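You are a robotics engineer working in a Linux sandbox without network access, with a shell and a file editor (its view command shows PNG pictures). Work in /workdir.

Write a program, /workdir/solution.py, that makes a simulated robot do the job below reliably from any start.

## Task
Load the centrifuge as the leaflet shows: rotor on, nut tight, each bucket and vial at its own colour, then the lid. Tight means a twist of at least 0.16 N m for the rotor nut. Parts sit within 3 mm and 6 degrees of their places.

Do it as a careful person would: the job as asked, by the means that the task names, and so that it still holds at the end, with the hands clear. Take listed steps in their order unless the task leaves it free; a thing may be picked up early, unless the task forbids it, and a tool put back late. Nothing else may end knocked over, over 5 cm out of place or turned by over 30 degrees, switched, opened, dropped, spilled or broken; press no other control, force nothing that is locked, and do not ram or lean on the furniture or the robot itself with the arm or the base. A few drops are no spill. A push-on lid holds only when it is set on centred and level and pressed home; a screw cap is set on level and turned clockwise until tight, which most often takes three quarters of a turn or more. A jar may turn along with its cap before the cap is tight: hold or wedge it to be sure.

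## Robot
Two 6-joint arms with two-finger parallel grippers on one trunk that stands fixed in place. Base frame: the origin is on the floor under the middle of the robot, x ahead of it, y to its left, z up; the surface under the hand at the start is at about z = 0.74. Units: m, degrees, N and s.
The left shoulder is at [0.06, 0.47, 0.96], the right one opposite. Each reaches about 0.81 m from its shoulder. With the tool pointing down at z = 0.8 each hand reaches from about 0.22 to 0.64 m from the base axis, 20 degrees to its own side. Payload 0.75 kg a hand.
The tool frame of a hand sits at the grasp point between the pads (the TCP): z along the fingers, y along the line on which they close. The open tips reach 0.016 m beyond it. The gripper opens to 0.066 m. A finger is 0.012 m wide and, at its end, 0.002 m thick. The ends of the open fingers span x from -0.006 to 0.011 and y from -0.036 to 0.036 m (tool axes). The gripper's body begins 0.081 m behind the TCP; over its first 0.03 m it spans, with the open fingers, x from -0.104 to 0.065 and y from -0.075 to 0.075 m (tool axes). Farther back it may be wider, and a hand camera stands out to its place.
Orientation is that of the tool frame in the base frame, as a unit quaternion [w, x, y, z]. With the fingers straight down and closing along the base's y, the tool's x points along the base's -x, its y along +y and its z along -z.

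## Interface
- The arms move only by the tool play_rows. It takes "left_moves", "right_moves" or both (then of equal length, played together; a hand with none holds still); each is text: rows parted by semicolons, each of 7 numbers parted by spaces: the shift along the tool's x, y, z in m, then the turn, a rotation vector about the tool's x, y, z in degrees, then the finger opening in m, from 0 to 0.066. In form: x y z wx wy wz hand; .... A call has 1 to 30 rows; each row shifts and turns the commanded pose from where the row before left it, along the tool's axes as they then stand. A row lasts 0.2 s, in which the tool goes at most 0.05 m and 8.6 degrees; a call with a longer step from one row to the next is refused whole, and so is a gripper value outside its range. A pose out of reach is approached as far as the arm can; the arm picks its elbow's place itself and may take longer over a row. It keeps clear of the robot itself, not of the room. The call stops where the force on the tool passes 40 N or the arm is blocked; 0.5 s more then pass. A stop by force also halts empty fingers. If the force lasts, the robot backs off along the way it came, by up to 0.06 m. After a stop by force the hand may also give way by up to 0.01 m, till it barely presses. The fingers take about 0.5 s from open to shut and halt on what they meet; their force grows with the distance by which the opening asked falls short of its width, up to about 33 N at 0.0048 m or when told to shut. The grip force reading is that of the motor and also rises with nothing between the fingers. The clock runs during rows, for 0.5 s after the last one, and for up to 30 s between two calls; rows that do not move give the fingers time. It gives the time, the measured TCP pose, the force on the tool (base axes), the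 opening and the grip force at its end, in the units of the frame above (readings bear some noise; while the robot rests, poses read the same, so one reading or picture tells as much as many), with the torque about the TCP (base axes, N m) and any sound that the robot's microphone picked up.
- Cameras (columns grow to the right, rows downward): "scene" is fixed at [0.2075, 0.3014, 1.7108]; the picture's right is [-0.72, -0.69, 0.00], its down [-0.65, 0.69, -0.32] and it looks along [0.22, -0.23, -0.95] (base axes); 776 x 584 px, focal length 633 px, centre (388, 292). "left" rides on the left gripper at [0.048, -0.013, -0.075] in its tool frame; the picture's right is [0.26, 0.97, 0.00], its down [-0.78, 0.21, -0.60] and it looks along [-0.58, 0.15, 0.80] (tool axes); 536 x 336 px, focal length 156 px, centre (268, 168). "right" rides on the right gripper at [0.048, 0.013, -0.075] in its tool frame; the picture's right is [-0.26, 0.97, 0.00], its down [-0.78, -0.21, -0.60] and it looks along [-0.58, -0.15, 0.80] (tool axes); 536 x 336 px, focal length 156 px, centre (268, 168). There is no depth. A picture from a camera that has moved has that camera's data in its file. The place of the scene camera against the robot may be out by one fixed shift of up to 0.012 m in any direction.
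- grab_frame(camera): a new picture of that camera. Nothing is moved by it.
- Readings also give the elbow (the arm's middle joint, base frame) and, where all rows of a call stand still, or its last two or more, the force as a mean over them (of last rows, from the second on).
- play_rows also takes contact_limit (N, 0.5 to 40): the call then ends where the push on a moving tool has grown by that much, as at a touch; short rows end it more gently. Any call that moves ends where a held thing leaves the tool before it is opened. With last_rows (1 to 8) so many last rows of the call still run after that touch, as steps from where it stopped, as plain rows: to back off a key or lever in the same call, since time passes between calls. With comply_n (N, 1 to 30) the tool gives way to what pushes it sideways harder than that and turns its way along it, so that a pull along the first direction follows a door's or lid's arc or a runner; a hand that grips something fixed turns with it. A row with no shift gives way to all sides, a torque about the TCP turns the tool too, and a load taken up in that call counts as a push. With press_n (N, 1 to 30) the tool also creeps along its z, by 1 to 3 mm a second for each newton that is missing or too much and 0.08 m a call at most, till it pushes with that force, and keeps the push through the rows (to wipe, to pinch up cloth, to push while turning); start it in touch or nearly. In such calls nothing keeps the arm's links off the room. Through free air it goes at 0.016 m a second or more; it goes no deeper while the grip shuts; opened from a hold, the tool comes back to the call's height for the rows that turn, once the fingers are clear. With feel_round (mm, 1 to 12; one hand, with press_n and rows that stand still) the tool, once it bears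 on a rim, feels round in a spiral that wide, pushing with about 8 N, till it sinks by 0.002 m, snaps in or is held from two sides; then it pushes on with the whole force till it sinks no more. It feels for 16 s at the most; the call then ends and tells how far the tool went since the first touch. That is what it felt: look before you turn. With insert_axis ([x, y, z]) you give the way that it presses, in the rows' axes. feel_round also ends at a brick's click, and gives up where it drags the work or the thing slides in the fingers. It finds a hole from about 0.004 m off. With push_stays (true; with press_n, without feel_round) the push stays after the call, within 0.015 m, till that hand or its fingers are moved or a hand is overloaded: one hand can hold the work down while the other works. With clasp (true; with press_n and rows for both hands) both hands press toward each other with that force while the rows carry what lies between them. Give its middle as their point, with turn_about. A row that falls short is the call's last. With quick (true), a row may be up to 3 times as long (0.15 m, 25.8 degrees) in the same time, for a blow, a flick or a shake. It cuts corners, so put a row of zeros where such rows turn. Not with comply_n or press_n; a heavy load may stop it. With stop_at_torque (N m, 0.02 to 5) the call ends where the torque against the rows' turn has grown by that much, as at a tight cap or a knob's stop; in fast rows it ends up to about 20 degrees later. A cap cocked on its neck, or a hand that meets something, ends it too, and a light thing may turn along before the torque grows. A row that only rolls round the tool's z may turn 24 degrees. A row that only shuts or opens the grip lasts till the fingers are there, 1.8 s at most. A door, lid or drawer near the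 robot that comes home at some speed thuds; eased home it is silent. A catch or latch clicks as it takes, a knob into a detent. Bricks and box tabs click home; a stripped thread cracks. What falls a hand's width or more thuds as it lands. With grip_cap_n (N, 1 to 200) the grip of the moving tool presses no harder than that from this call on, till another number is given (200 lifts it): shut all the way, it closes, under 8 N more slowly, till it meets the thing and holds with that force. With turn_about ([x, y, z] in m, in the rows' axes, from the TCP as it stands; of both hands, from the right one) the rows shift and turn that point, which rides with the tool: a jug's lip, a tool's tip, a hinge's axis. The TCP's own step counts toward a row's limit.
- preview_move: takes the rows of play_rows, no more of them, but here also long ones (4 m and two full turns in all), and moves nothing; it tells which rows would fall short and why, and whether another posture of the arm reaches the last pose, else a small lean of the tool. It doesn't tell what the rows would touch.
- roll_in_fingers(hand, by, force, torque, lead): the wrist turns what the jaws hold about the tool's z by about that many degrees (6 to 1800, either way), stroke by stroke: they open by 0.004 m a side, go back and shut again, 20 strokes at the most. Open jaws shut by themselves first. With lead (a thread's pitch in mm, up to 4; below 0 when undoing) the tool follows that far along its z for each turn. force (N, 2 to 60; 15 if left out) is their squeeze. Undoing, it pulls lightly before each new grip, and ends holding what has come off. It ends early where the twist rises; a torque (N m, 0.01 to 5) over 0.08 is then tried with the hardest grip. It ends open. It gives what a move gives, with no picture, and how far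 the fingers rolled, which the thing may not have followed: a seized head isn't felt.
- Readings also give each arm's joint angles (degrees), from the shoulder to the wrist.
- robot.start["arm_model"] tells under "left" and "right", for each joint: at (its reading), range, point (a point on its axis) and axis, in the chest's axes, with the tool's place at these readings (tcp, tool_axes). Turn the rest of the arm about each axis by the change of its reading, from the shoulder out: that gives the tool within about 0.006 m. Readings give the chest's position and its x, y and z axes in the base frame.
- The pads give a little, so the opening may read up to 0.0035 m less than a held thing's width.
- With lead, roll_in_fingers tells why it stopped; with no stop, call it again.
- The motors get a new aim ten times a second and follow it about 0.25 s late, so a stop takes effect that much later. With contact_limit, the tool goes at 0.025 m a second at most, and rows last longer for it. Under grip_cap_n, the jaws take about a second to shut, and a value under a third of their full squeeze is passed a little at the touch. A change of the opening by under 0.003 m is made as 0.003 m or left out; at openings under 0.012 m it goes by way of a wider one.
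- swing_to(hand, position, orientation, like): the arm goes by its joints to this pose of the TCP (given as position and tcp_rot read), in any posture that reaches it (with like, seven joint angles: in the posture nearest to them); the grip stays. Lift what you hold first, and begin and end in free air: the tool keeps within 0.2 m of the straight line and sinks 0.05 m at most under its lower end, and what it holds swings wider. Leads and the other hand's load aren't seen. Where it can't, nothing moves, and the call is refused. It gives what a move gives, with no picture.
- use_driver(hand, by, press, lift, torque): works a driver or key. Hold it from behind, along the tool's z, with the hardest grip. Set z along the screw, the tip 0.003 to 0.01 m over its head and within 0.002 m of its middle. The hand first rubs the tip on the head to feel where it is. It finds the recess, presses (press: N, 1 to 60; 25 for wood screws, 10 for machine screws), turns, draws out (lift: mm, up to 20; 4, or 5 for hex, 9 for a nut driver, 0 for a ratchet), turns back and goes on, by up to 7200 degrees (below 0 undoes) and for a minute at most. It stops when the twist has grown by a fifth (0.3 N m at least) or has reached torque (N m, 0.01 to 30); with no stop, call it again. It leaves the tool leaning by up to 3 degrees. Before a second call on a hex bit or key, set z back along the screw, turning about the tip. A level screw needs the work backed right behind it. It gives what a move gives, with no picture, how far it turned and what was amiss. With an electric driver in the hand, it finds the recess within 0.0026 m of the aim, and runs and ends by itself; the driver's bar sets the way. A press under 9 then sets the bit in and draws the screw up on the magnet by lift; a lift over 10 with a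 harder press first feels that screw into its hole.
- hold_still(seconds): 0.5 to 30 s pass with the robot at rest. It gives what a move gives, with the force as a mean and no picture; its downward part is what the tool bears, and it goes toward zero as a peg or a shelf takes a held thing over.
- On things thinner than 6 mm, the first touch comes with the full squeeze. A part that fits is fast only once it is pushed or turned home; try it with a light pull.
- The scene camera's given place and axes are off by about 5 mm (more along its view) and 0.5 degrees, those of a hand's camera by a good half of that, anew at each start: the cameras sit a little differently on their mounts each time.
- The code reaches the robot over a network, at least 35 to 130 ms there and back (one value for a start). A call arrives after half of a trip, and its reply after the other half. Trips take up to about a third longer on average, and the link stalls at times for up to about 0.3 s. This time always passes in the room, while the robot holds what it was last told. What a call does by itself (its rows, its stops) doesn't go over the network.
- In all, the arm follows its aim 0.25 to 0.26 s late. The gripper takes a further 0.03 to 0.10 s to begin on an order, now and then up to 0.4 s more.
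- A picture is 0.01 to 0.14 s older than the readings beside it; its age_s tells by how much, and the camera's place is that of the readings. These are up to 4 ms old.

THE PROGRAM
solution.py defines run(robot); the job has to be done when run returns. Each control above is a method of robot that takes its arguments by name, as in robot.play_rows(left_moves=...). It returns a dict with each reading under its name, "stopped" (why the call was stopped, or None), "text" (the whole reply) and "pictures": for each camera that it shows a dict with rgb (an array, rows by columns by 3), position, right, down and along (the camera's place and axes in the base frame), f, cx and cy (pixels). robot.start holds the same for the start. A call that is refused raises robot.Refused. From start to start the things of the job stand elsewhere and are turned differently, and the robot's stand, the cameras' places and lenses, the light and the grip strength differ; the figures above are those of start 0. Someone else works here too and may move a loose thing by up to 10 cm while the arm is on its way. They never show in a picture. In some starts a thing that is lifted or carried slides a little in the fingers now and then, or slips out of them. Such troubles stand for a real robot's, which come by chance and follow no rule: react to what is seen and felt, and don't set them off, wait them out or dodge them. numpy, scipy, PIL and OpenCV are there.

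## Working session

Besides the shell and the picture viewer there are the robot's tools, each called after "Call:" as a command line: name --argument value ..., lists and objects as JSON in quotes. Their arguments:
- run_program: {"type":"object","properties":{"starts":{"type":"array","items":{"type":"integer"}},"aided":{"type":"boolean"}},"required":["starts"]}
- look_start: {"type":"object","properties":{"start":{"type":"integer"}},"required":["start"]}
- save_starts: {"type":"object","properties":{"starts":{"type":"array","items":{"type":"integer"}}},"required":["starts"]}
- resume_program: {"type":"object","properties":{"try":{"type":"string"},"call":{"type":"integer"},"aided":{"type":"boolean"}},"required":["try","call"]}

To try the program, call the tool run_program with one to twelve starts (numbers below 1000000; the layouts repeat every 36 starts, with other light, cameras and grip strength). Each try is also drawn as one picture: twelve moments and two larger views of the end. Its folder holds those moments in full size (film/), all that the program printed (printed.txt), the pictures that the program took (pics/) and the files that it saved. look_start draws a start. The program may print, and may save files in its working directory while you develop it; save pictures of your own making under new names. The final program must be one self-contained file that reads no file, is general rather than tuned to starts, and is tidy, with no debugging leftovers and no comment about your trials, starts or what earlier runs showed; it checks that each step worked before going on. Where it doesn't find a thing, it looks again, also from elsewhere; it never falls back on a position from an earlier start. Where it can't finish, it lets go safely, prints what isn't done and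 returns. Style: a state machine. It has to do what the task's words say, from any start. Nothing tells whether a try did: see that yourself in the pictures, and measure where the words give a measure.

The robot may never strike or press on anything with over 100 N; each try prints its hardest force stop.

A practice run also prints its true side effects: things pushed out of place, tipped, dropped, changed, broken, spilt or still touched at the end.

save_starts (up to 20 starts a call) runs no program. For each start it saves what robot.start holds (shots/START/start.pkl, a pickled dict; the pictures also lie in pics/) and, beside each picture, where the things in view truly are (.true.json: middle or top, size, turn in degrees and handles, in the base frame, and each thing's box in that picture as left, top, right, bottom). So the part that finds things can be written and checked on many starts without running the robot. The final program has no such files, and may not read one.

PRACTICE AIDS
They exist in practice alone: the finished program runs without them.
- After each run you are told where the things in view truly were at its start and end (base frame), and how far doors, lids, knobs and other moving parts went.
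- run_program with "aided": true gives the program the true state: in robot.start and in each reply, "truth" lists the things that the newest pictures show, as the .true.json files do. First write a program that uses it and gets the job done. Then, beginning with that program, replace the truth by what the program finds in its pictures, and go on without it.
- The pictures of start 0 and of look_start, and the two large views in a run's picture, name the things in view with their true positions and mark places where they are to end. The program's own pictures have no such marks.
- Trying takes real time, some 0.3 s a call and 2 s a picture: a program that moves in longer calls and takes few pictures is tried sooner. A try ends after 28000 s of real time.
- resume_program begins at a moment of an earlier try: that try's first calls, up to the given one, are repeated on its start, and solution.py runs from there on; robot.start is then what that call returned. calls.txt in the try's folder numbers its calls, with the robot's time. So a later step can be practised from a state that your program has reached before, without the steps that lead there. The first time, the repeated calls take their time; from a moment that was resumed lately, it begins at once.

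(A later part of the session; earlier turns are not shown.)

```bash
cd /workdir && wc -l src/* && cat src/10_geometry.py src/20_vision.py src/30_kit.py
```

```text
  166 src/10_geometry.py
  278 src/20_vision.py
   67 src/30_kit.py
  162 src/40_parts.py
  238 src/45_search.py
  291 src/50_arm.py
  152 src/60_plan.py
  189 src/70_cell.py
  380 src/80_job.py
 1923 total
"""Load the centrifuge as its leaflet shows: rotor, nut, buckets, vials, lid.

Everything is reckoned in the frame of the kit board (x away from the robot, y to
the left, z up from its top face), in metres and radians. Each picture is placed in
that frame by fitting the kit's known edges, which also calibrates the soft arms.
"""
import itertools
from collections import namedtuple
from contextlib import suppress
from copy import copy

import cv2
import numpy as np
from scipy.spatial import ConvexHull

DEG = np.pi / 180
EX, EY, EZ = np.eye(3)


# ---------------------------------------------------------------- geometry

def norm(v):
    return np.linalg.norm(v, axis=-1)


def unit(v):
    return v / np.maximum(norm(v), 1e-12)[..., None]


def wrap(angle, period=2 * np.pi):
    return (angle + period / 2) % period - period / 2


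def rot(vector):
    return cv2.Rodrigues(np.asarray(vector, float))[0]


def rotvec(R):
    """Rotation vector of a matrix, exact for tiny angles too."""
    v = np.array([R[2, 1] - R[1, 2], R[0, 2] - R[2, 0], R[1, 0] - R[0, 1]]) / 2
    angle = np.arctan2(norm(v), (np.trace(R) - 1) / 2)
    return unit(v) * angle if angle < 3 else cv2.Rodrigues(np.array(R))[0].ravel()


def ry(a):
    c, s = np.cos(a), np.sin(a)
    return np.array([[c, 0, s], [0, 1, 0], [-s, 0, c]])


def rz(a):
    c, s = np.cos(a), np.sin(a)
    return np.array([[c, -s, 0], [s, c, 0], [0, 0, 1]])


def between(a, b):
    """The smallest rotation that takes direction a to direction b."""
    axis = np.cross(a, b)
    return rot(unit(axis) * np.arctan2(norm(axis), a @ b))


def pose(p=(0, 0, 0), R=np.eye(3)):
    T = np.eye(4)
    T[:3, :3], T[:3, 3] = R, p
    return T


def inverse(T):
    return pose(-T[:3, :3].T @ T[:3, 3], T[:3, :3].T)


def outer(T, X):
    """Points of frame T, given in the frame that holds T."""
    return np.asarray(X) @ T[:3, :3].T + T[:3, 3]


def inner(T, X):
    """Points of the frame that holds T, given in frame T."""
    return (X - T[:3, 3]) @ T[:3, :3]


def nudged(T, step):
    """T shifted by step[:3] and turned about its own origin by step[3:]."""
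    return pose(T[:3, 3] + step[:3], rot(step[3:]) @ T[:3, :3])


def shifted(T, shift):
    return pose(T[:3, 3] + shift, T[:3, :3])


def turned(T, point, R):
    """T turned by R about a point."""
    return pose(point + R @ (T[:3, 3] - point), R @ T[:3, :3])


def gap(A, B):
    """The step that nudges A to B."""
    return np.r_[B[:3, 3] - A[:3, 3], rotvec(B[:3, :3] @ A[:3, :3].T)]


def tilt(T):
    return np.arccos(np.clip(T[2, 2], -1, 1))


def heading(T):
    return np.arctan2(T[1, 0], T[0, 0])


def variances(*spreads):
    return np.diag(np.hstack(spreads) ** 2.0)


def slab_span(start, step, low, high):
    """Where the lines start + t * step enter and leave the range from low to high."""
    step = np.where(abs(step) < 1e-12, 1e-12, step)
    a, b = (low - start) / step, (high - start) / step
    return np.minimum(a, b), np.maximum(a, b)


def corner_distance(excess):
    return norm(np.maximum(excess, 0)) + np.minimum(excess.max(-1), 0)


class Box:
    def __init__(self, xs, ys, zs):
        self.low, self.high = np.transpose([xs, ys, zs])

    def distance(self, X):
        return corner_distance(np.maximum(self.low - X, X - self.high))

    def hides(self, eye, X, reach):
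        enter, leave = slab_span(eye, X - eye, self.low, self.high)
        return np.maximum(enter.max(1), 0) < np.minimum(leave.min(1), reach)


class Tube:
    """A cylinder along z, with or without a bore."""

    def __init__(self, radius, bottom, top, bore=0.0, at=(0.0, 0.0)):
        self.radius, self.bottom, self.top, self.bore, self.at = radius, bottom, top, bore, np.array(at)

    def distance(self, X):
        r, z = norm(X[..., :2] - self.at), X[..., 2]
        radial = np.maximum(r - self.radius, self.bore - r) if self.bore else r - self.radius
        return corner_distance(np.stack([radial, np.maximum(self.bottom - z, z - self.top)], -1))

    def hides(self, eye, X, reach):
        start, step = eye[:2] - self.at, X[:, :2] - eye[:2]
        a, b = (step ** 2).sum(1) + 1e-14, step @ start
        root = np.sqrt(np.maximum(b * b - a * (start @ start - (self.radius - 2e-4) ** 2), 0))
        enter, leave = slab_span(eye[2], X[:, 2] - eye[2], self.bottom + 2e-4, self.top - 2e-4)
        enter = np.maximum(np.maximum(enter, (-b - root) / a), 0)
        leave = np.minimum(np.minimum(leave, (-b + root) / a), reach)
        widest = np.maximum(norm(start + enter[:, None] * step), norm(start + leave[:, None] * step))
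        return (enter < leave) & (widest > self.bore + 2e-4)


class Hull:
    """The convex hull of some points, grown by a margin."""

    def __init__(self, points, margin):
        planes = np.unique(ConvexHull(points).equations.round(6), axis=0)
        self.normals, self.levels = planes[:, :3], margin - planes[:, 3]

    def hides(self, eye, X, reach):
        enter, leave = slab_span(self.normals @ eye, (X - eye) @ self.normals.T, -9.0, self.levels)
        return np.maximum(enter.max(1), 0) < np.minimum(leave.min(1), reach)


# ---------------------------------------------------------------- pictures and edges

LIGHT, DARK, GREEN, RED, BLUE, GOLD, GLASS = range(7)
CHANNELS = np.float32([[1 / 3, 1 / 3, 1 / 3], [-1 / 3, -1 / 3, -1 / 3], [-1.3, 1, -.2],
                       [1, -.7, -.3], [-.8, -.2, 1], [.7, .3, -1], [0, -2, 2]])

# One row for each sample of an edge: its place, the step to the next sample along the
# edge, a direction to the side where its channel is higher, and that channel.
PLACE, ALONG, INSIDE, CHANNEL = slice(0, 3), slice(3, 6), slice(6, 9), 9


def edge_rows(X, along, inside, channel):
    return np.hstack([*np.broadcast_arrays(X, along, inside), np.full((len(X), 1), channel)])


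def line(a, b, inside, channel, spacing=0.003):
    a, b = np.array(a, float), np.array(b, float)
    n = max(int(norm(b - a) / spacing), 2)
    return edge_rows(a + (np.arange(n)[:, None] + .5) / n * (b - a), (b - a) / n, inside, channel)


def circle(radius, z, channel, at=(0, 0), within=True):
    """A level circle whose channel is higher within it, or else round it."""
    n = int(np.clip(radius * 2 * np.pi / 0.0015, 16, 150))
    a = (np.arange(n) + .5) * 2 * np.pi / n
    out = np.c_[np.cos(a), np.sin(a), 0 * a]
    return edge_rows(radius * out + [*at, z], np.cross(EZ, out) * radius * 2 * np.pi / n,
                     -out if within else out, channel)


def rectangle(xs, ys, z, channel, spacing=0.003):
    corners = np.array([(xs[i], ys[j], z) for i, j in ((0, 0), (1, 0), (1, 1), (0, 1))])
    return np.vstack([line(a, b, np.cross(EZ, unit(b - a)), channel, spacing)
                      for a, b in zip(corners, np.roll(corners, -1, 0))])


def outline(tube, eye, channel):
    """The silhouette of a cylinder as seen from eye."""
    rows = []
    for z, face_seen in ((tube.bottom, eye[2] < tube.bottom), (tube.top, eye[2] > tube.top)):
        ring = circle(tube.radius, z, channel)
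        side_seen = ((eye - ring[:, PLACE]) * ring[:, INSIDE]).sum(1) < 0
        rows.append(ring[side_seen != face_seen])
    if norm(eye[:2]) > tube.radius:
        for side in (-1, 1):
            a = np.arctan2(eye[1], eye[0]) + side * np.arccos(tube.radius / norm(eye[:2]))
            x, y = tube.radius * np.cos(a), tube.radius * np.sin(a)
            rows.append(line((x, y, tube.bottom), (x, y, tube.top), EZ, channel, 0.0015))
    rows = np.vstack(rows)
    rows[:, INSIDE] = unit([0, 0, (tube.bottom + tube.top) / 2] - rows[:, PLACE])
    return rows


def placed(T, rows):
    R = T[:3, :3].T
    return np.c_[outer(T, rows[:, PLACE]), rows[:, ALONG] @ R, rows[:, INSIDE] @ R, rows[:, CHANNEL]]


def dome(radius, eye, channel):
    """The silhouette of the lower half of a ball that rests on the origin."""
    towards = eye - EZ * radius
    share = radius / norm(towards)
    rows = placed(pose(EZ * radius + towards * share ** 2, between(EZ, unit(towards))),
                  circle(radius * np.sqrt(max(1 - share ** 2, 0)), 0, channel))
    return rows[rows[:, 2] < radius]


def hidden(solids, eye, X, reach=1.0):
    out = np.zeros(len(X), bool)
    for solid in solids:
        out |= solid.hides(eye, X, reach)
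    return out


class Body:
    """Something with a pose, solids that block the view, and edges to look for."""
    solids = ()

    def __init__(self, T):
        self.T = T

    def hides(self, eye, X):
        return hidden(self.solids, inner(self.T, eye), inner(self.T, X))

    def distance(self, X):
        X = inner(self.T, X)
        return np.min([solid.distance(X) for solid in self.solids], 0)


class View:
    """A picture, with the pose T of its camera and the bodies that may block its view."""

    def __init__(self, picture):
        rgb = np.float32(picture["rgb"])
        u, _, v = np.linalg.svd(np.c_[picture["right"], picture["down"], picture["along"]])
        self.given = pose(picture["position"], u @ v)
        self.T, self.blockers = self.given, []
        self.f, self.centre = picture["f"], np.array([picture["cx"], picture["cy"]]) - .5
        self.size = np.array(rgb.shape[1::-1])
        self.rgb = cv2.GaussianBlur(rgb, (0, 0), .6) * np.float32(np.clip(160 / np.percentile(rgb, 90), .7, 1.8))

    @property
    def eye(self):
        return self.T[:3, 3]

    def project(self, X):
        Y = inner(self.T, X)
        return self.f * Y[..., :2] / np.maximum(Y[..., 2:], 1e-3) + self.centre

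    def on_level(self, pixels, z):
        """Where the rays through pixels meet the level z."""
        flat = (pixels - self.centre) / self.f
        rays = np.concatenate([flat, np.ones_like(flat[..., :1])], -1) @ self.T[:3, :3].T
        return self.eye + rays * (z - self.eye[2]) / np.minimum(rays[..., 2:], -1e-3)

    def sees(self, X, but=None):
        u = self.project(X)
        ok = (inner(self.T, X)[:, 2] > 0.02) & (u > 3).all(1) & (u < self.size - 4).all(1)
        for body in self.blockers:
            if body is not but and ok.any():
                ok[ok] = ~body.hides(self.eye, X[ok])
        return ok

    def edges_of(self, body):
        """The body's edge samples that this view should show, some pixels apart."""
        rows = placed(body.T, body.edges(inner(body.T, self.eye)))
        rows = rows[self.sees(rows[:, PLACE] + .003 * unit(self.eye - rows[:, PLACE]), body)]
        length = norm(self.project(rows[:, PLACE] + rows[:, ALONG]) - self.project(rows[:, PLACE]))
        return rows[np.diff(np.cumsum(np.minimum(length / body.sample_pixels, 1)) // 1, prepend=0) > 0]

    def normals(self, rows):
        """Pixels of edge samples, their normals there, and the pixels gained per metre of shift."""
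        X = rows[:, PLACE]
        u = self.project(X)
        tangent = unit(self.project(X + .01 * rows[:, ALONG]) - u)
        n = tangent[:, ::-1] * [1, -1]
        n *= np.where(((self.project(X + 1e-4 * rows[:, INSIDE]) - u) * n).sum(1) < 0, -1, 1)[:, None]
        gain = np.c_[n * self.f, -(n * (u - self.centre)).sum(1)] / inner(self.T, X)[:, 2:]
        return u, n, gain @ self.T[:3, :3].T

    def rises(self, rows, u, n, offsets):
        """How steeply each sample's channel rises at all but the outermost offsets along its normal."""
        colours = 0
        for aside in (-1, 0, 1):
            at = (u + aside * n[:, ::-1] * [1, -1])[:, None] + offsets[:, None] * n[:, None]
            colours = colours + cv2.remap(self.rgb, np.float32(at), None, cv2.INTER_CUBIC, None, cv2.BORDER_REPLICATE) / 3
        slopes, channel = colours[:, 2:] - colours[:, :-2], rows[:, CHANNEL].astype(int)
        rises = np.einsum("ijk,ik->ij", slopes, CHANNELS[channel])
        # Colour is blurred more than brightness, so brightness sharpens a colour's edge.
        return rises + (channel > DARK)[:, None] * np.clip(rises / 5, 0, 1) * abs(slopes.mean(2))


class Edges:
    """The edge samples that some views should show of some bodies; sights are pairs of the two."""

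    def __init__(self, sights):
        self.groups, self.bodies, self.places, self.gain = [], [], np.zeros((0, 3)), np.zeros((0, 3))
        for view, body in sights:
            rows = view.edges_of(body)
            if len(rows):
                u, n, gain = view.normals(rows)
                self.groups.append((view, body, rows, u, n))
                self.bodies += [body] * len(rows)
                self.places, self.gain = np.vstack([self.places, rows[:, PLACE]]), np.vstack([self.gain, gain])

    def rises(self, reach):
        """Offsets in pixels across the edges, and the rises there in units of the faintest that counts."""
        offsets = np.arange(-np.ceil(reach) - 1, np.ceil(reach) + 1.1, .5)
        return offsets[1:-1], np.vstack([view.rises(*samples, offsets) / body.faint for view, body, *samples in self.groups])

    def nearest(self, reach):
        """For each sample, the offset of the best edge close by, and how far it can be trusted."""
        offsets, rises = self.rises(reach)
        k = np.argmax((rises * np.exp(-.5 * (offsets / reach) ** 2))[:, 1:-1], 1) + 1
        before, peak, after = (rises[np.arange(len(k)), k + d] for d in (-1, 0, 1))
        error = offsets[k] + np.clip(.25 * (before - after) / np.minimum(before - 2 * peak + after, -1e-6), -.5, .5)
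        return error, np.clip(peak - .7, 0, 1) * (peak > .9 * np.maximum(before, after))


Fit = namedtuple("Fit", "step cov hits samples")


def lever(gain, arm):
    return np.c_[gain, np.cross(arm, gain)]


def best_guess(J, offsets, rises, cov, random):
    """The step, about as large as cov allows, that brings most samples onto rising edges."""
    peaks = np.float32(np.clip(rises / 3, 0, 1) * (rises >= np.maximum(np.roll(rises, 1, 1), np.roll(rises, -1, 1))))
    root = np.linalg.cholesky(cov)
    A = J @ root
    scatter, index = np.eye(len(cov)), np.arange(len(J))
    seeds = np.zeros((1, len(cov)))
    for turn in range(7):
        blur = max(np.sqrt(np.median((A @ scatter * A).sum(1))) / (5 if turn == 0 else 3), .7)
        reach = np.arange(-int(6 * blur), int(6 * blur) + 1)
        near = np.max([np.roll(peaks, k, 1) * np.exp(-k * k / (8 * blur ** 2)) for k in reach[::max(int(blur), 1)]], 0)
        near[:, [0, -1]] = 0
        count = 2500 if turn == 0 else 600
        tries = np.vstack([seeds, seeds[random.integers(len(seeds), size=count)]
                           + random.normal(size=(count, len(cov))) @ np.linalg.cholesky(scatter).T])
        bins = np.clip(np.rint((tries @ A.T - offsets[0]) * 2).astype(int), 0, len(offsets) - 1)
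        score = near[index, bins].sum(1) - (tries ** 2).sum(1) * (.2 + len(J) / 400)
        seeds = tries[np.argsort(-score)[:12]]
        scatter = np.linalg.inv(np.eye(len(cov)) + A.T @ A / len(J) / blur ** 2 * 1.5) * .6
    return root @ seeds[0]


def align(view, fixed=(), camera_cov=None, loose=None, loose_cov=None, seed=0, witnesses=()):
    """Move the camera and one loose body, as their covariances allow, till the edges match.

    If the camera is fixed, the loose body may also be matched in other views, the witnesses.
    The result's step and cov hold six numbers for the camera, then six for the body;
    hits and samples count the edge samples of the fixed bodies, then of the loose one.
    """
    prior = np.zeros((12, 12))
    if camera_cov is not None:
        prior[:6, :6] = camera_cov
    if loose:
        prior[6:, 6:] = loose_cov
    # The unknowns are counted in standard deviations along the directions that are free.
    sizes, directions = np.linalg.eigh(prior)
    modes = directions[:, sizes > 1e-12] * np.sqrt(sizes[sizes > 1e-12])
    sights = [(view, body) for body in fixed] + [(other, loose) for other in (view, *witnesses) if loose]
    first = [view.T, loose.T if loose else None]
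    weight = cov = np.eye(modes.shape[1])
    step, random = np.zeros(len(cov)), np.random.default_rng(seed)
    hits = samples = (0, 0)
    for stage in ("search", "search", 3.0, 2.0, 1.5, 1.5):
        edges = Edges(sights)
        if len(edges.places) < 5:
            break
        mine = np.array([body is loose for body in edges.bodies])
        J = np.c_[-lever(edges.gain, edges.places - view.eye), np.zeros((len(mine), 6))]
        if loose:
            J[mine, 6:] = lever(edges.gain, edges.places - loose.T[:3, 3])[mine]
        J = J @ modes
        if stage == "search":
            spread = np.sqrt(np.percentile((J @ cov * J).sum(1), 75))
            if spread > 1.0:
                some = slice(None, None, len(J) // 350 + 1)
                offsets, rises = edges.rises(min(3 * spread + 2, 60))
                step = step + best_guess(J[some], offsets, rises[some], cov, random)
            cov = np.linalg.inv(weight + J.T @ J / len(J) / max(spread / 2, 1) ** 2)
        else:
            error, trust = edges.nearest(stage)
            change = 0 * step
            for _ in range(6):
                w = trust / (1 + ((error - J @ change) / (stage / 3)) ** 2) ** 2 / .8 ** 2
                cov = np.linalg.inv(weight + J.T @ (J * w[:, None]))
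                change = cov @ (J.T @ (w * error) - step)
            step = step + change
            good = (trust > .3) & (abs(error - J @ change) < .8)
            hits, samples = ((good & ~mine).sum(), (good & mine).sum()), ((~mine).sum(), mine.sum())
        view.T = nudged(first[0], modes[:6] @ step)
        if loose:
            loose.T = nudged(first[1], modes[6:] @ step)
    return Fit(modes @ step, modes @ cov @ modes.T, hits, samples)


def locate(view, landmarks, camera_cov, loose=None, loose_cov=None):
    """Align a view, from several random beginnings if it may be far out; None if it does not match."""
    moved = [view, *([loose] if loose else [])]
    first, best = [thing.T for thing in moved], (0, None, [thing.T for thing in moved])
    for seed in range(30 if np.trace(camera_cov[:3, :3]) > .008 ** 2 else 1):
        fit = align(view, landmarks, camera_cov, loose, loose_cov, seed)
        share = fit.hits[0] / fit.samples[0] if fit.samples[0] >= 30 else .35
        if share >= (.35 if norm(fit.step[:3]) < .007 else .5) and share > best[0]:
            best = share, fit, [thing.T for thing in moved]
        for thing, T in zip(moved, first):
            thing.T = T
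        if best[0] > .7:
            break
    for thing, T in zip(moved, best[2]):
        thing.T = T
    return best[1]


# ---------------------------------------------------------------- the kit

BOARD_ABOVE_FLOOR = 0.75
TABLE = -0.01
BOARD = Box((-.16, .16), (-.3, .3), (TABLE, 0))
SPINDLE = (.035, 0.0)
SEAT, STUD_TOP, LEDGE, RIM = .093, .128, .107, .1116
HOUSING = Box((-.09, .135), (-.1, .1), (0, .055))
BUCKET_RACK = Box((-.1085, -.0122), (-.2431, -.1429), (0, .0187))
VIAL_RACK = Box((-.1264, -.048), (.1338, .2142), (0, .0267))
RACK_HOLES = {"bucket": (BUCKET_RACK, .0115, list(itertools.product((-.03, -.09), (-.16, -.225)))),
              "vial": (VIAL_RACK, .0087, list(itertools.product((-.0625, -.1125), (.148, .2))))}


class Kit(Body):
    """The board with the centrifuge and the two racks."""
    faint, sample_pixels = 5.0, 4.0
    solids = (BOARD, BUCKET_RACK, VIAL_RACK, HOUSING,
              Tube(.0915, .05, LEDGE, .0797, SPINDLE), Tube(.0942, LEDGE, RIM, .0875, SPINDLE),
              Tube(.0133, .05, SEAT, at=SPINDLE), Tube(.006, SEAT, STUD_TOP, at=SPINDLE))

    def __init__(self):
        super().__init__(pose())
        rows = [circle(.0942, RIM, DARK, SPINDLE), circle(.0875, LEDGE + .001, LIGHT, SPINDLE),
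                circle(.0797, .0574, DARK, SPINDLE), circle(.0133, SEAT, LIGHT, SPINDLE)]
        for rack, radius, holes in RACK_HOLES.values():
            rows.append(rectangle(*np.c_[rack.low, rack.high][:2], rack.high[2], LIGHT))
            rows += [circle(radius, rack.high[2], DARK, at) for at in holes]
        self.rows = np.vstack(rows)
        self.border = rectangle(*np.c_[BOARD.low, BOARD.high][:2], 0, GREEN, .005)

    def edges(self, eye):
        border = self.border.copy()
        border[((eye - border[:, PLACE]) * border[:, INSIDE]).sum(1) < 0, 2] = TABLE
        rows = np.vstack([self.rows, border])
        return rows[~hidden(self.solids, eye, rows[:, PLACE] + .003 * unit(eye - rows[:, PLACE]))]


def find_kit(view, kit):
    """The pose of the robot's base in the kit's frame, from the scene camera, or None."""
    cell, cells = .005, 320
    r, g, b = np.moveaxis(view.rgb, 2, 0)
    green = np.float32((g > 1.14 * r + 2) & (g > .98 * b) & (b > .72 * g) & (g > 30))
    steps = (np.arange(cells) - (cells - 1) / 2) * cell
    grid = np.stack([*np.meshgrid(steps, steps), np.zeros((cells, cells))], -1)
    width, length = np.rint((BOARD.high - BOARD.low)[:2] / cell).astype(int)
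    view.T, best = view.given, (0, None)
    for angle in np.arange(-30, 31, 1.5) * DEG:
        frame = pose((.5, 0, BOARD_ABOVE_FLOOR), rz(angle))
        flat = cv2.remap(green, np.float32(view.project(outer(frame, grid))), None, cv2.INTER_LINEAR)
        within, around = (cv2.boxFilter(flat, -1, (width + k, length + k), normalize=False) for k in (0, 6))
        score = 2 * within - around
        at = np.unravel_index(np.argmax(score), score.shape)
        if score[at] > best[0]:
            best = score[at], frame @ pose(grid[at] - [cell / 2, cell / 2, 0])
    if best[0] < .15 * width * length:
        return None
    view.T = inverse(best[1]) @ view.given
    spread = lever(np.eye(3), view.eye) * [.01, .01, .012, .012, .012, .02]
    cov = np.vstack([spread, np.c_[np.zeros((3, 3)), np.diag([.012, .012, .02])]])
    fit = align(view, [kit], cov @ cov.T)
    if fit.hits[0] < .35 * fit.samples[0]:
        return None
    board = view.given @ inverse(view.T)
    return inverse(pose((*board[:2, 3], BOARD_ABOVE_FLOOR), rz(heading(board))))
```

```bash
cd /workdir && cat src/40_parts.py src/45_search.py
```

```text
# ---------------------------------------------------------------- the loose parts

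COLOURS = {"red": RED, "blue": BLUE}
PAINTS = (RED, BLUE, GOLD, DARK)


def rings(tube, count=20):
    a = np.arange(count) * 2 * np.pi / count
    return np.array([(*(tube.at + tube.radius * np.array([c, s])), z)
                     for z in (tube.bottom, tube.top) for c, s in zip(np.cos(a), np.sin(a))])


class Part(Body):
    """A part that is round about its z axis, with its origin in the middle of its foot.

    It is gripped on the last of its solids, at grip_height. It can rest on a level top
    at each of its tilts, and across the board's edge at about edge_tilt. Its patches of
    colour are (paint, strength, points round the patch). In its place its foot is at the
    level seat; it may be seen up to proud above that and astray beside it. It begins to go
    in at entry above the seat, is best let go at one of the heights let_go, and slides home
    by itself from as high as deep.
    """
    faint, sample_pixels = 5.0, 2.0
    kind, grip_height, tilts, edge_tilt, overhang, keyed = "", 0.0, (0,), 0.0, .003, False
    count, seat, entry, let_go, deep, proud, astray = 1, 0.0, 0.0, (0.0,), .009, .006, .006

    def __init__(self, T=None, colour=None):
        super().__init__(T)
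        self.colour, self.placed, self.detail, self.views = colour, False, 0.0, []
        self.height, self.width = self.solids[-1].top, 2 * self.solids[-1].radius
        self.radius = max(tube.radius for tube in self.solids)
        self.points = np.vstack([rings(tube) for tube in self.solids])

    def __str__(self):
        return f"{self.colour} {self.kind}" if self.colour else self.kind

    @property
    def middle(self):
        return outer(self.T, EZ * self.height / 2)

    @property
    def lying(self):
        return tilt(self.T) > 33 * DEG

    @property
    def by_edge(self):
        return -self.overhang < max(abs(self.T[:2, 3]) - BOARD.high[:2]) < self.radius + .004

    @property
    def flat(self):
        """Whether it surely stands upright."""
        return not self.lying and not (self.by_edge and self.edge_tilt)

    def freedom(self, shift, turn):
        """The covariance of its pose where it rests, if it may be out by a shift and a turn."""
        turns = [EZ * turn * (self.keyed or self.lying)]
        if self.lying:
            turns.append(self.T[:3, 1] * min(turn, 4 * DEG))
        elif not self.flat:
            turns += [EX * self.edge_tilt, EY * self.edge_tilt]
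        spread = np.array([np.r_[np.cross(axis, self.T[:3, 3] - self.middle), axis] for axis in turns])
        return spread.T @ spread + variances(shift, shift, .002 * (not self.flat), 0, 0, 0)

    def silhouette(self, eye, tubes, channel):
        groups = []
        for tube in tubes:
            rows = outline(tube, eye, channel)
            others = [Tube(t.radius, t.bottom, t.top) for t in tubes if t is not tube]
            groups.append(rows[~hidden(others, eye, rows[:, PLACE], np.inf)])
        return np.vstack(groups)

    def top_edges(self, eye, tube, bore=0.0):
        """Where the lit top of a tube meets its darker side, and its dark bore."""
        rim = circle(tube.radius, tube.top, LIGHT)
        rim = rim[(unit((eye - rim[:, PLACE]) * [1, 1, 0]) * rim[:, INSIDE]).sum(1) < -.3]
        rows = np.vstack([rim[:len(rim) * (not self.lying)], circle(bore, tube.top, DARK)[:99 * (bore > 0)]])
        return rows[:len(rows) * int(eye[2] > tube.top + .2 * norm(eye[:2]))]


class Rotor(Part):
    """Its blue holes lie along x and its red ones along y."""
    kind, grip_height, keyed = "rotor", .0195, True
    seat, entry, let_go = SEAT, .0235, (0.0,)
    play = variances(.0003, .0003, .0001, 0, 0, 1.5 * DEG)
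    solids = (Tube(.059, 0, .008), Tube(.016, .008, .024))
    holes = (("blue", (.04, 0)), ("blue", (-.04, 0)), ("red", (0, .04)), ("red", (0, -.04)))

    def patches(self):
        return [(COLOURS[colour], strength, rings(Tube(radius, .008, .0085, at=at)))
                for colour, at in self.holes for radius, strength in ((.0176, .7), (.0118, 0))]

    def edges(self, eye):
        rows = [circle(.059, .008, LIGHT)]
        for colour, at in self.holes:
            rows += [circle(.0176, .0085, COLOURS[colour], at), circle(.0125, .0085, COLOURS[colour], at, False)]
        rows = np.vstack(rows)
        return rows[~hidden(self.solids, eye, rows[:, PLACE])]


class Nut(Part):
    kind, grip_height, tilts, edge_tilt = "rotor nut", .0115, (0, 49 * DEG, 90 * DEG), 8 * DEG
    seat, entry, let_go, proud = SEAT + .024, .011, (.002,), .009
    solids = (Tube(.0085, 0, .005), Tube(.0126, .005, .016))

    def patches(self):
        return [(GOLD, 1, rings(tube)) for tube in self.solids]

    def edges(self, eye):
        return np.vstack([self.silhouette(eye, self.solids, GOLD), self.top_edges(eye, self.solids[1], .0028)])


class Bucket(Part):
    kind, grip_height, tilts = "bucket", .043, (0, 83 * DEG)
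    count, seat, entry, let_go, deep = 2, .066, .035, (.005, .013, .02), .025
    play = variances(.0012, .0012, 0, 0, 0, 0)
    solids = (Tube(.008, 0, .0035), Tube(.0107, .0035, .0355), Tube(.0145, .0355, .0465))

    def patches(self):
        return [(COLOURS[self.colour], 1, rings(tube)) for tube in self.solids]

    def edges(self, eye):
        rows = self.silhouette(eye, self.solids, COLOURS[self.colour])
        if self.T[2, 3] > HOUSING.high[2] + .005 and self.T[2, 3] < self.seat + .012:
            # In the rotor it stands on a ring of its own colour, which swallows its lower outline.
            rows = rows[rows[:, 2] > self.height - 1e-4]
        return np.vstack([rows, self.top_edges(eye, self.solids[2], .0086)])


class Vial(Part):
    kind, grip_height, tilts = "vial", .055, (0, 88 * DEG)
    count, seat, entry, let_go, deep = 2, .069, .043, (.003, .012, .02), .025
    solids = (Tube(.0078, 0, .0485), Tube(.0088, .0485, .0605))
    liquids = {"red": Tube(.007, .006, .04), "blue": Tube(.007, .006, .0265)}

    def patches(self):
        return [(COLOURS[self.colour], strength, rings(tube))
                for tube, strength in ((self.liquids[self.colour], .35), (self.solids[1], 1))]

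    def edges(self, eye):
        tubes, channel = (self.liquids[self.colour], self.solids[1]), COLOURS[self.colour]
        rows = self.silhouette(eye, tubes, channel)
        # From the side the round foot shows by its liquid, from above by its milky glass.
        foot = dome(.0072, eye, channel) if self.lying else dome(.0078, eye, LIGHT)
        return np.vstack([rows[rows[:, 2] > .0065], foot, *(self.top_edges(eye, tube) for tube in tubes)])


class Lid(Part):
    """It is clear but for its knob."""
    kind, grip_height, edge_tilt, overhang = "lid", .049, 4 * DEG, .07
    seat, entry, let_go, deep, proud, astray = .1045, .007, (-.003,), .003, .003, .0035
    solids = (Tube(.086, 0, .036), Tube(.0128, .036, .0567))

    def hides(self, eye, X):
        return self.solids[1].hides(inner(self.T, eye), inner(self.T, X), 1.0)

    def patches(self):
        return [(DARK, 1, rings(self.solids[1]))]

    def edges(self, eye):
        return np.vstack([outline(self.solids[1], eye, DARK), outline(self.solids[0], eye, GLASS)])


# ---------------------------------------------------------------- finding parts

SEARCHED = Box((-.27, .26), (-.42, .42), (-1, 1))
FEEDER_TOP = .066
SORTS = {RED: [(Bucket, "red"), (Vial, "red")], BLUE: [(Bucket, "blue"), (Vial, "blue")],
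         GOLD: [(Nut, None)], DARK: [(Lid, None)]}


def paint_maps(view):
    """How surely each pixel shows each of the PAINTS, from 0 to 1."""
    r, g, b = np.moveaxis(np.log(view.rgb + 8), 2, 0)
    size = int(view.f * .045 / max(view.eye[2] - .04, .08)) | 1
    shade = cv2.morphologyEx(g, cv2.MORPH_CLOSE, np.ones((size, size))) - g
    red = (np.minimum(r - g, r - b) - np.maximum(g - b - .15, 0) - .07) / .5
    blue = (np.minimum(b - g, b - r) - .08) / .3
    gold = (g - b - 3 * np.maximum(abs(r - g - .14) - .2, 0) - .25) / .6
    dark = (shade - 2 * np.maximum(abs(b - r - .12) - .2, 0) - 3 * np.maximum(g - r - .2, 0) - .1) / .25
    return np.clip(np.dstack([red, blue, gold, dark]), 0, 1)


def painted(view, T, patches, corner, shape):
    """The paint maps that patches at pose T would give, in a window of the picture."""
    layers = np.zeros((len(PAINTS), *shape), np.uint8)
    for paint, strength, points in patches:
        hull = cv2.convexHull(np.int32(np.clip(view.project(outer(T, points)) - corner, -2000, 2000) * 16))
        cv2.fillConvexPoly(layers[PAINTS.index(paint)], hull, 255 * strength, cv2.LINE_8, 4)
    return cv2.GaussianBlur(np.float32(np.moveaxis(layers, 0, 2)) / 255, (0, 0), .8)


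def rests(part, level, angle):
    """The poses, turned all ways, in which a part rests on a level at one of its tilts."""
    count = 16 if angle else 12 if part.keyed else 1
    for k in range(count):
        R = rz(k * (2 if angle else 1) * np.pi / count) @ ry(angle)
        yield pose(EZ * (level - (part.points @ R[2]).min()), R)


def in_rack(part):
    holes = RACK_HOLES[part.kind][2] if part.kind in RACK_HOLES else ()
    return not part.lying and part.T[2, 3] > TABLE / 2 and any(norm(part.T[:2, 3] - at) < .008 for at in holes)


def plausible(part, kit):
    """Whether the part could truly rest where it is put."""
    if in_rack(part):
        return True
    X = outer(part.T, np.vstack([part.points * k for k in (1, (1, 1, .35), (.6, .6, .35), (.3, .3, .35))]))
    if SEARCHED.distance(part.middle) > 0 or min(solid.distance(X).min() for solid in kit.solids[1:]) < -.006:
        return False
    beyond_board = max(abs(part.middle[:2]) - BOARD.high[:2])
    if (X[:, 2].min() if part.lying else part.T[2, 3]) > TABLE / 2:
        return beyond_board < .004 + .2 * part.radius
    return beyond_board > -.007 * (not part.flat)


def push_clear(part):
    """Shift a part that seems to reach into the side of the housing or of a rack, till it only touches."""
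    X = outer(part.T, part.points)
    for box in () if in_rack(part) else (HOUSING, BUCKET_RACK, VIAL_RACK):
        within = X[box.distance(X + EZ * .004) < 0]
        if len(within):
            shifts = [*(np.eye(3) * (box.high - within.min(0)))[:2], *(np.eye(3) * (box.low - within.max(0)))[:2]]
            shift = min(shifts, key=norm)
            part.T = shifted(part.T, shift * (norm(shift) < .006))


def find_feeder(view):
    """The box that the label feeder fills, from the orange band of its label, or None."""
    steps = np.moveaxis(np.mgrid[-.05:.3:.002, -.55:-.31:.002], 0, 2)
    pixels = np.float32(view.project(np.dstack([steps, np.full(steps.shape[:2], FEEDER_TOP)])))
    r, g, b = np.moveaxis(np.log(cv2.remap(view.rgb, pixels, None, cv2.INTER_LINEAR) + 8), 2, 0)
    band = cv2.boxFilter(np.float32((r - g > .25) & (g - b > .3)), -1, (36, 6))
    if band.max() < .3:
        return None
    x, y = steps[band > .85 * band.max()].mean(0)
    return Box((x - .085, x + .07), (y - .07, y + .073), (-.1, FEEDER_TOP))


class Search:
    """Explains the coloured blobs of a view as parts, one after the other."""

    def __init__(self, view, kit, known):
        self.view, self.kit, self.maps = view, kit, paint_maps(view)
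        view.blockers = [body for body in view.blockers if not isinstance(body, (Part, Kit))] + [kit]
        for part in known:
            self.take(part)

    def take(self, part):
        """Count what a part shows as explained, and what lies behind it as hidden."""
        cover = painted(self.view, part.T, part.patches(), 0, self.maps.shape[:2])
        self.maps[cv2.dilate(cover, np.ones((3, 3))) > .03] = 0
        self.view.blockers.append(part)

    def window(self, corner, shape, level):
        """A window of the paint maps, and which of its pixels see down to a level."""
        maps = cv2.warpAffine(self.maps, np.float32(np.c_[np.eye(2), -corner]), shape[::-1], flags=cv2.INTER_NEAREST)
        pixels = corner + np.moveaxis(np.mgrid[:shape[0]:2, :shape[1]:2][::-1], 0, 2) + .5
        seen = self.view.sees(self.view.on_level(pixels, level).reshape(-1, 3)).reshape(pixels.shape[:2])
        seen = np.maximum(seen.repeat(2, 0).repeat(2, 1), maps[..., :-1].max(2) > .5)
        return maps * seen[..., None], np.float32(seen)

    def guesses(self, pixel, sort, colour):
        """For each way to rest, the pose in which a part best explains the paint near a pixel."""
        view, model = self.view, sort(None, colour)
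        patches = model.patches()
        centre = np.mean([points.mean(0) for _, _, points in patches], 0)
        scale = view.f / max(inner(view.T, view.on_level(pixel, .03))[2], .05) * (1 + norm(pixel - view.centre) / view.f / 3)
        half = int(min(max(norm(points - centre).max() for _, _, points in patches) * scale + 3, 100))
        corner = np.int32(pixel) - 2 * half
        maps, seen = self.window(corner, (4 * half,) * 2, centre[2])
        for level, angle in itertools.product((0, TABLE), model.tilts):
            best = (0, None)
            for T in rests(model, level, angle):
                middle = outer(T, centre)
                cover = painted(view, shifted(T, view.on_level(pixel, middle[2]) - middle), patches, corner + half, (2 * half,) * 2)
                overlap = np.maximum(cv2.matchTemplate(maps, cover, cv2.TM_CCORR), 0)
                expected = cv2.matchTemplate(seen, (cover ** 2).sum(2), cv2.TM_CCORR) + .05 * (cover ** 2).sum() + 1
                gains = np.where(overlap > .25 * expected, overlap ** 2 / expected, 0)
                _, gain, _, at = cv2.minMaxLoc(gains)
                if gain > best[0]:
                    part = sort(shifted(T, view.on_level(pixel + at - half, middle[2]) - middle), colour)
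                    best = (gain, part) if plausible(part, self.kit) else best
            if best[1]:
                yield best

    def verified(self, gain, part):
        """Fit a guess by its edges, and tell how well it stands up."""
        view = self.view
        pixel_size = norm(part.middle - view.eye) / view.f
        fit = align(view, loose=part, loose_cov=part.freedom(1.5 * pixel_size, 7 * DEG))
        hits, samples = fit.hits[1], fit.samples[1]
        shown = view.sees(outer(part.T, part.points[-20:]), part).mean()
        part.detail = shown * hits / max(samples, 1) / pixel_size
        if hits < max(.5 * samples, 10) or gain < 15 or shown < .3 or not plausible(part, self.kit):
            return 0
        return hits - .6 * (samples - hits) + 2 * np.sqrt(gain)

    def blobs(self, paint, level=.5):
        """The middles of a paint's blobs, the largest first."""
        _, _, stats, centres = cv2.connectedComponentsWithStats(np.uint8(self.maps[..., PAINTS.index(paint)] > level))
        pixels = stats[:, cv2.CC_STAT_AREA]
        good = (pixels >= 14) & (SEARCHED.distance(self.view.on_level(centres, .03)) < .03)
        return [centres[k] for k in 1 + np.argsort(-pixels[1:]) if good[k]]

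    def knobs(self):
        """Dark spots of the size of the lid's knob."""
        view, knob = self.view, Lid.solids[1]
        size = view.f * knob.radius / max(view.eye[2] - knob.top, .08)
        level = cv2.GaussianBlur(np.log(view.rgb[..., 1] + 8), (0, 0), size / 2.5)
        steps = [np.rint(2 * size * np.array([np.cos(a), np.sin(a)])).astype(int) for a in np.arange(12) * np.pi / 6]
        contrast = np.sort([np.roll(level, step, (0, 1)) for step in steps], 0)[2] - level
        peaks = (contrast > .1) & (contrast == cv2.dilate(contrast, np.ones((int(3 * size),) * 2)))
        pixels = np.argwhere(peaks & (self.maps[..., PAINTS.index(DARK)] > .5))[:, ::-1]
        X = view.on_level(pixels, knob.top)
        return pixels[view.sees(X) & (SEARCHED.distance(X) < 0) & (self.kit.distance(X * (1, 1, .7)) > .03)]

    def explain(self, pixel, sorts):
        """The best part for the paint at a pixel, with its score."""
        guesses = [guess for sort in sorts for guess in self.guesses(pixel, *sort)]
        guesses = [guess for guess in guesses if guess[0] > .6 * max(gain for gain, _ in guesses)]
        return max(((self.verified(*guess), guess[1]) for guess in guesses), key=lambda pair: pair[0], default=(0, None))

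    def find_single(self, sort, pixels, likeliest, enough):
        """Try pixels for a part of which there is only one, from its likeliest place outward."""
        best = (0, None)
        for pixel in sorted(pixels, key=lambda pixel: norm(self.view.on_level(pixel, .03)[:2] - likeliest))[:12]:
            best = max(best, self.explain(pixel, [(sort, None)]), key=lambda pair: pair[0])
            if best[0] > enough:
                break
        if best[1]:
            self.take(best[1])
        return [best[1]] if best[1] else []

    def find_all(self, paint):
        found, tried = [], []
        while True:
            pixel = next((p for p in self.blobs(paint) if all(norm(p - q) > 1 for q in tried)), None)
            if pixel is None:
                return found
            tried.append(pixel)
            score, part = self.explain(pixel, SORTS[paint])
            if score > 0:
                found.append(part)
                self.take(part)

    def find(self):
        found = self.find_single(Rotor, self.blobs(RED, .25), (.1, -.22), 100)
        found += self.find_all(RED) + self.find_all(BLUE) + self.find_single(Nut, self.blobs(GOLD), (-.1, .28), 30)
        return found + self.find_single(Lid, self.knobs(), (.1, .22), 80)


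def colour_shown(view, part):
    """What share of a coloured part's top shows its colour in a view."""
    X = outer(part.T, rings(Tube(.38 * part.width, part.height, part.height)))
    x, y = np.rint(view.project(X[view.sees(X, part)])).astype(int).T
    return (paint_maps(view)[y, x, PAINTS.index(COLOURS[part.colour])] > .3).sum() / max(len(x), 10)


def recognise(view, part):
    """What share of a known part's edges a view shows, or None if it has no good sight of it.

    A good match that shows more detail than any before refines the part's pose.
    """
    distance = norm(part.middle - view.eye)
    shown = view.sees(outer(part.T, part.points[-20:]), part).mean()
    if view.f / distance < 550 or shown < .6:
        return None
    before = part.T
    fit = align(view, loose=part, loose_cov=part.freedom(.003, 5 * DEG))
    match = fit.hits[1] / max(fit.samples[1], 1)
    if match >= .7 and shown * match * view.f / distance > .8 * part.detail:
        part.detail = shown * match * view.f / distance
    else:
        part.T = before
    return match


def reconsider(part, kit):
    """Settle how a part rests from all the views of it, as one alone can be ambiguous."""
    middle, seen_as, views = part.middle, part.T, []
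    for view in map(copy, part.views):
        view.blockers = [body for body in view.blockers
                         if not isinstance(body, Part) or norm(body.middle - middle) > .016]
        views.append(view)
    best = (0, seen_as)
    for level, angle in itertools.product((0, TABLE), part.tilts):
        for T in rests(part, level, angle):
            part.T = shifted(T, (middle - outer(T, EZ * part.height / 2)) * [1, 1, 0])
            if plausible(part, kit):
                fit = align(views[-1], loose=part, loose_cov=part.freedom(.003, 10 * DEG), witnesses=views[:-1])
                score = fit.hits[1] - .6 * (fit.samples[1] - fit.hits[1])
                best = max(best, (score * plausible(part, kit), part.T), key=lambda pair: pair[0])
    part.T = best[1]
    fit = align(views[-1], loose=part, loose_cov=part.freedom(.0015, 2 * DEG))
    if fit.hits[1] < .55 * fit.samples[1]:
        part.T, part.views = seen_as, part.views[-1:]
```

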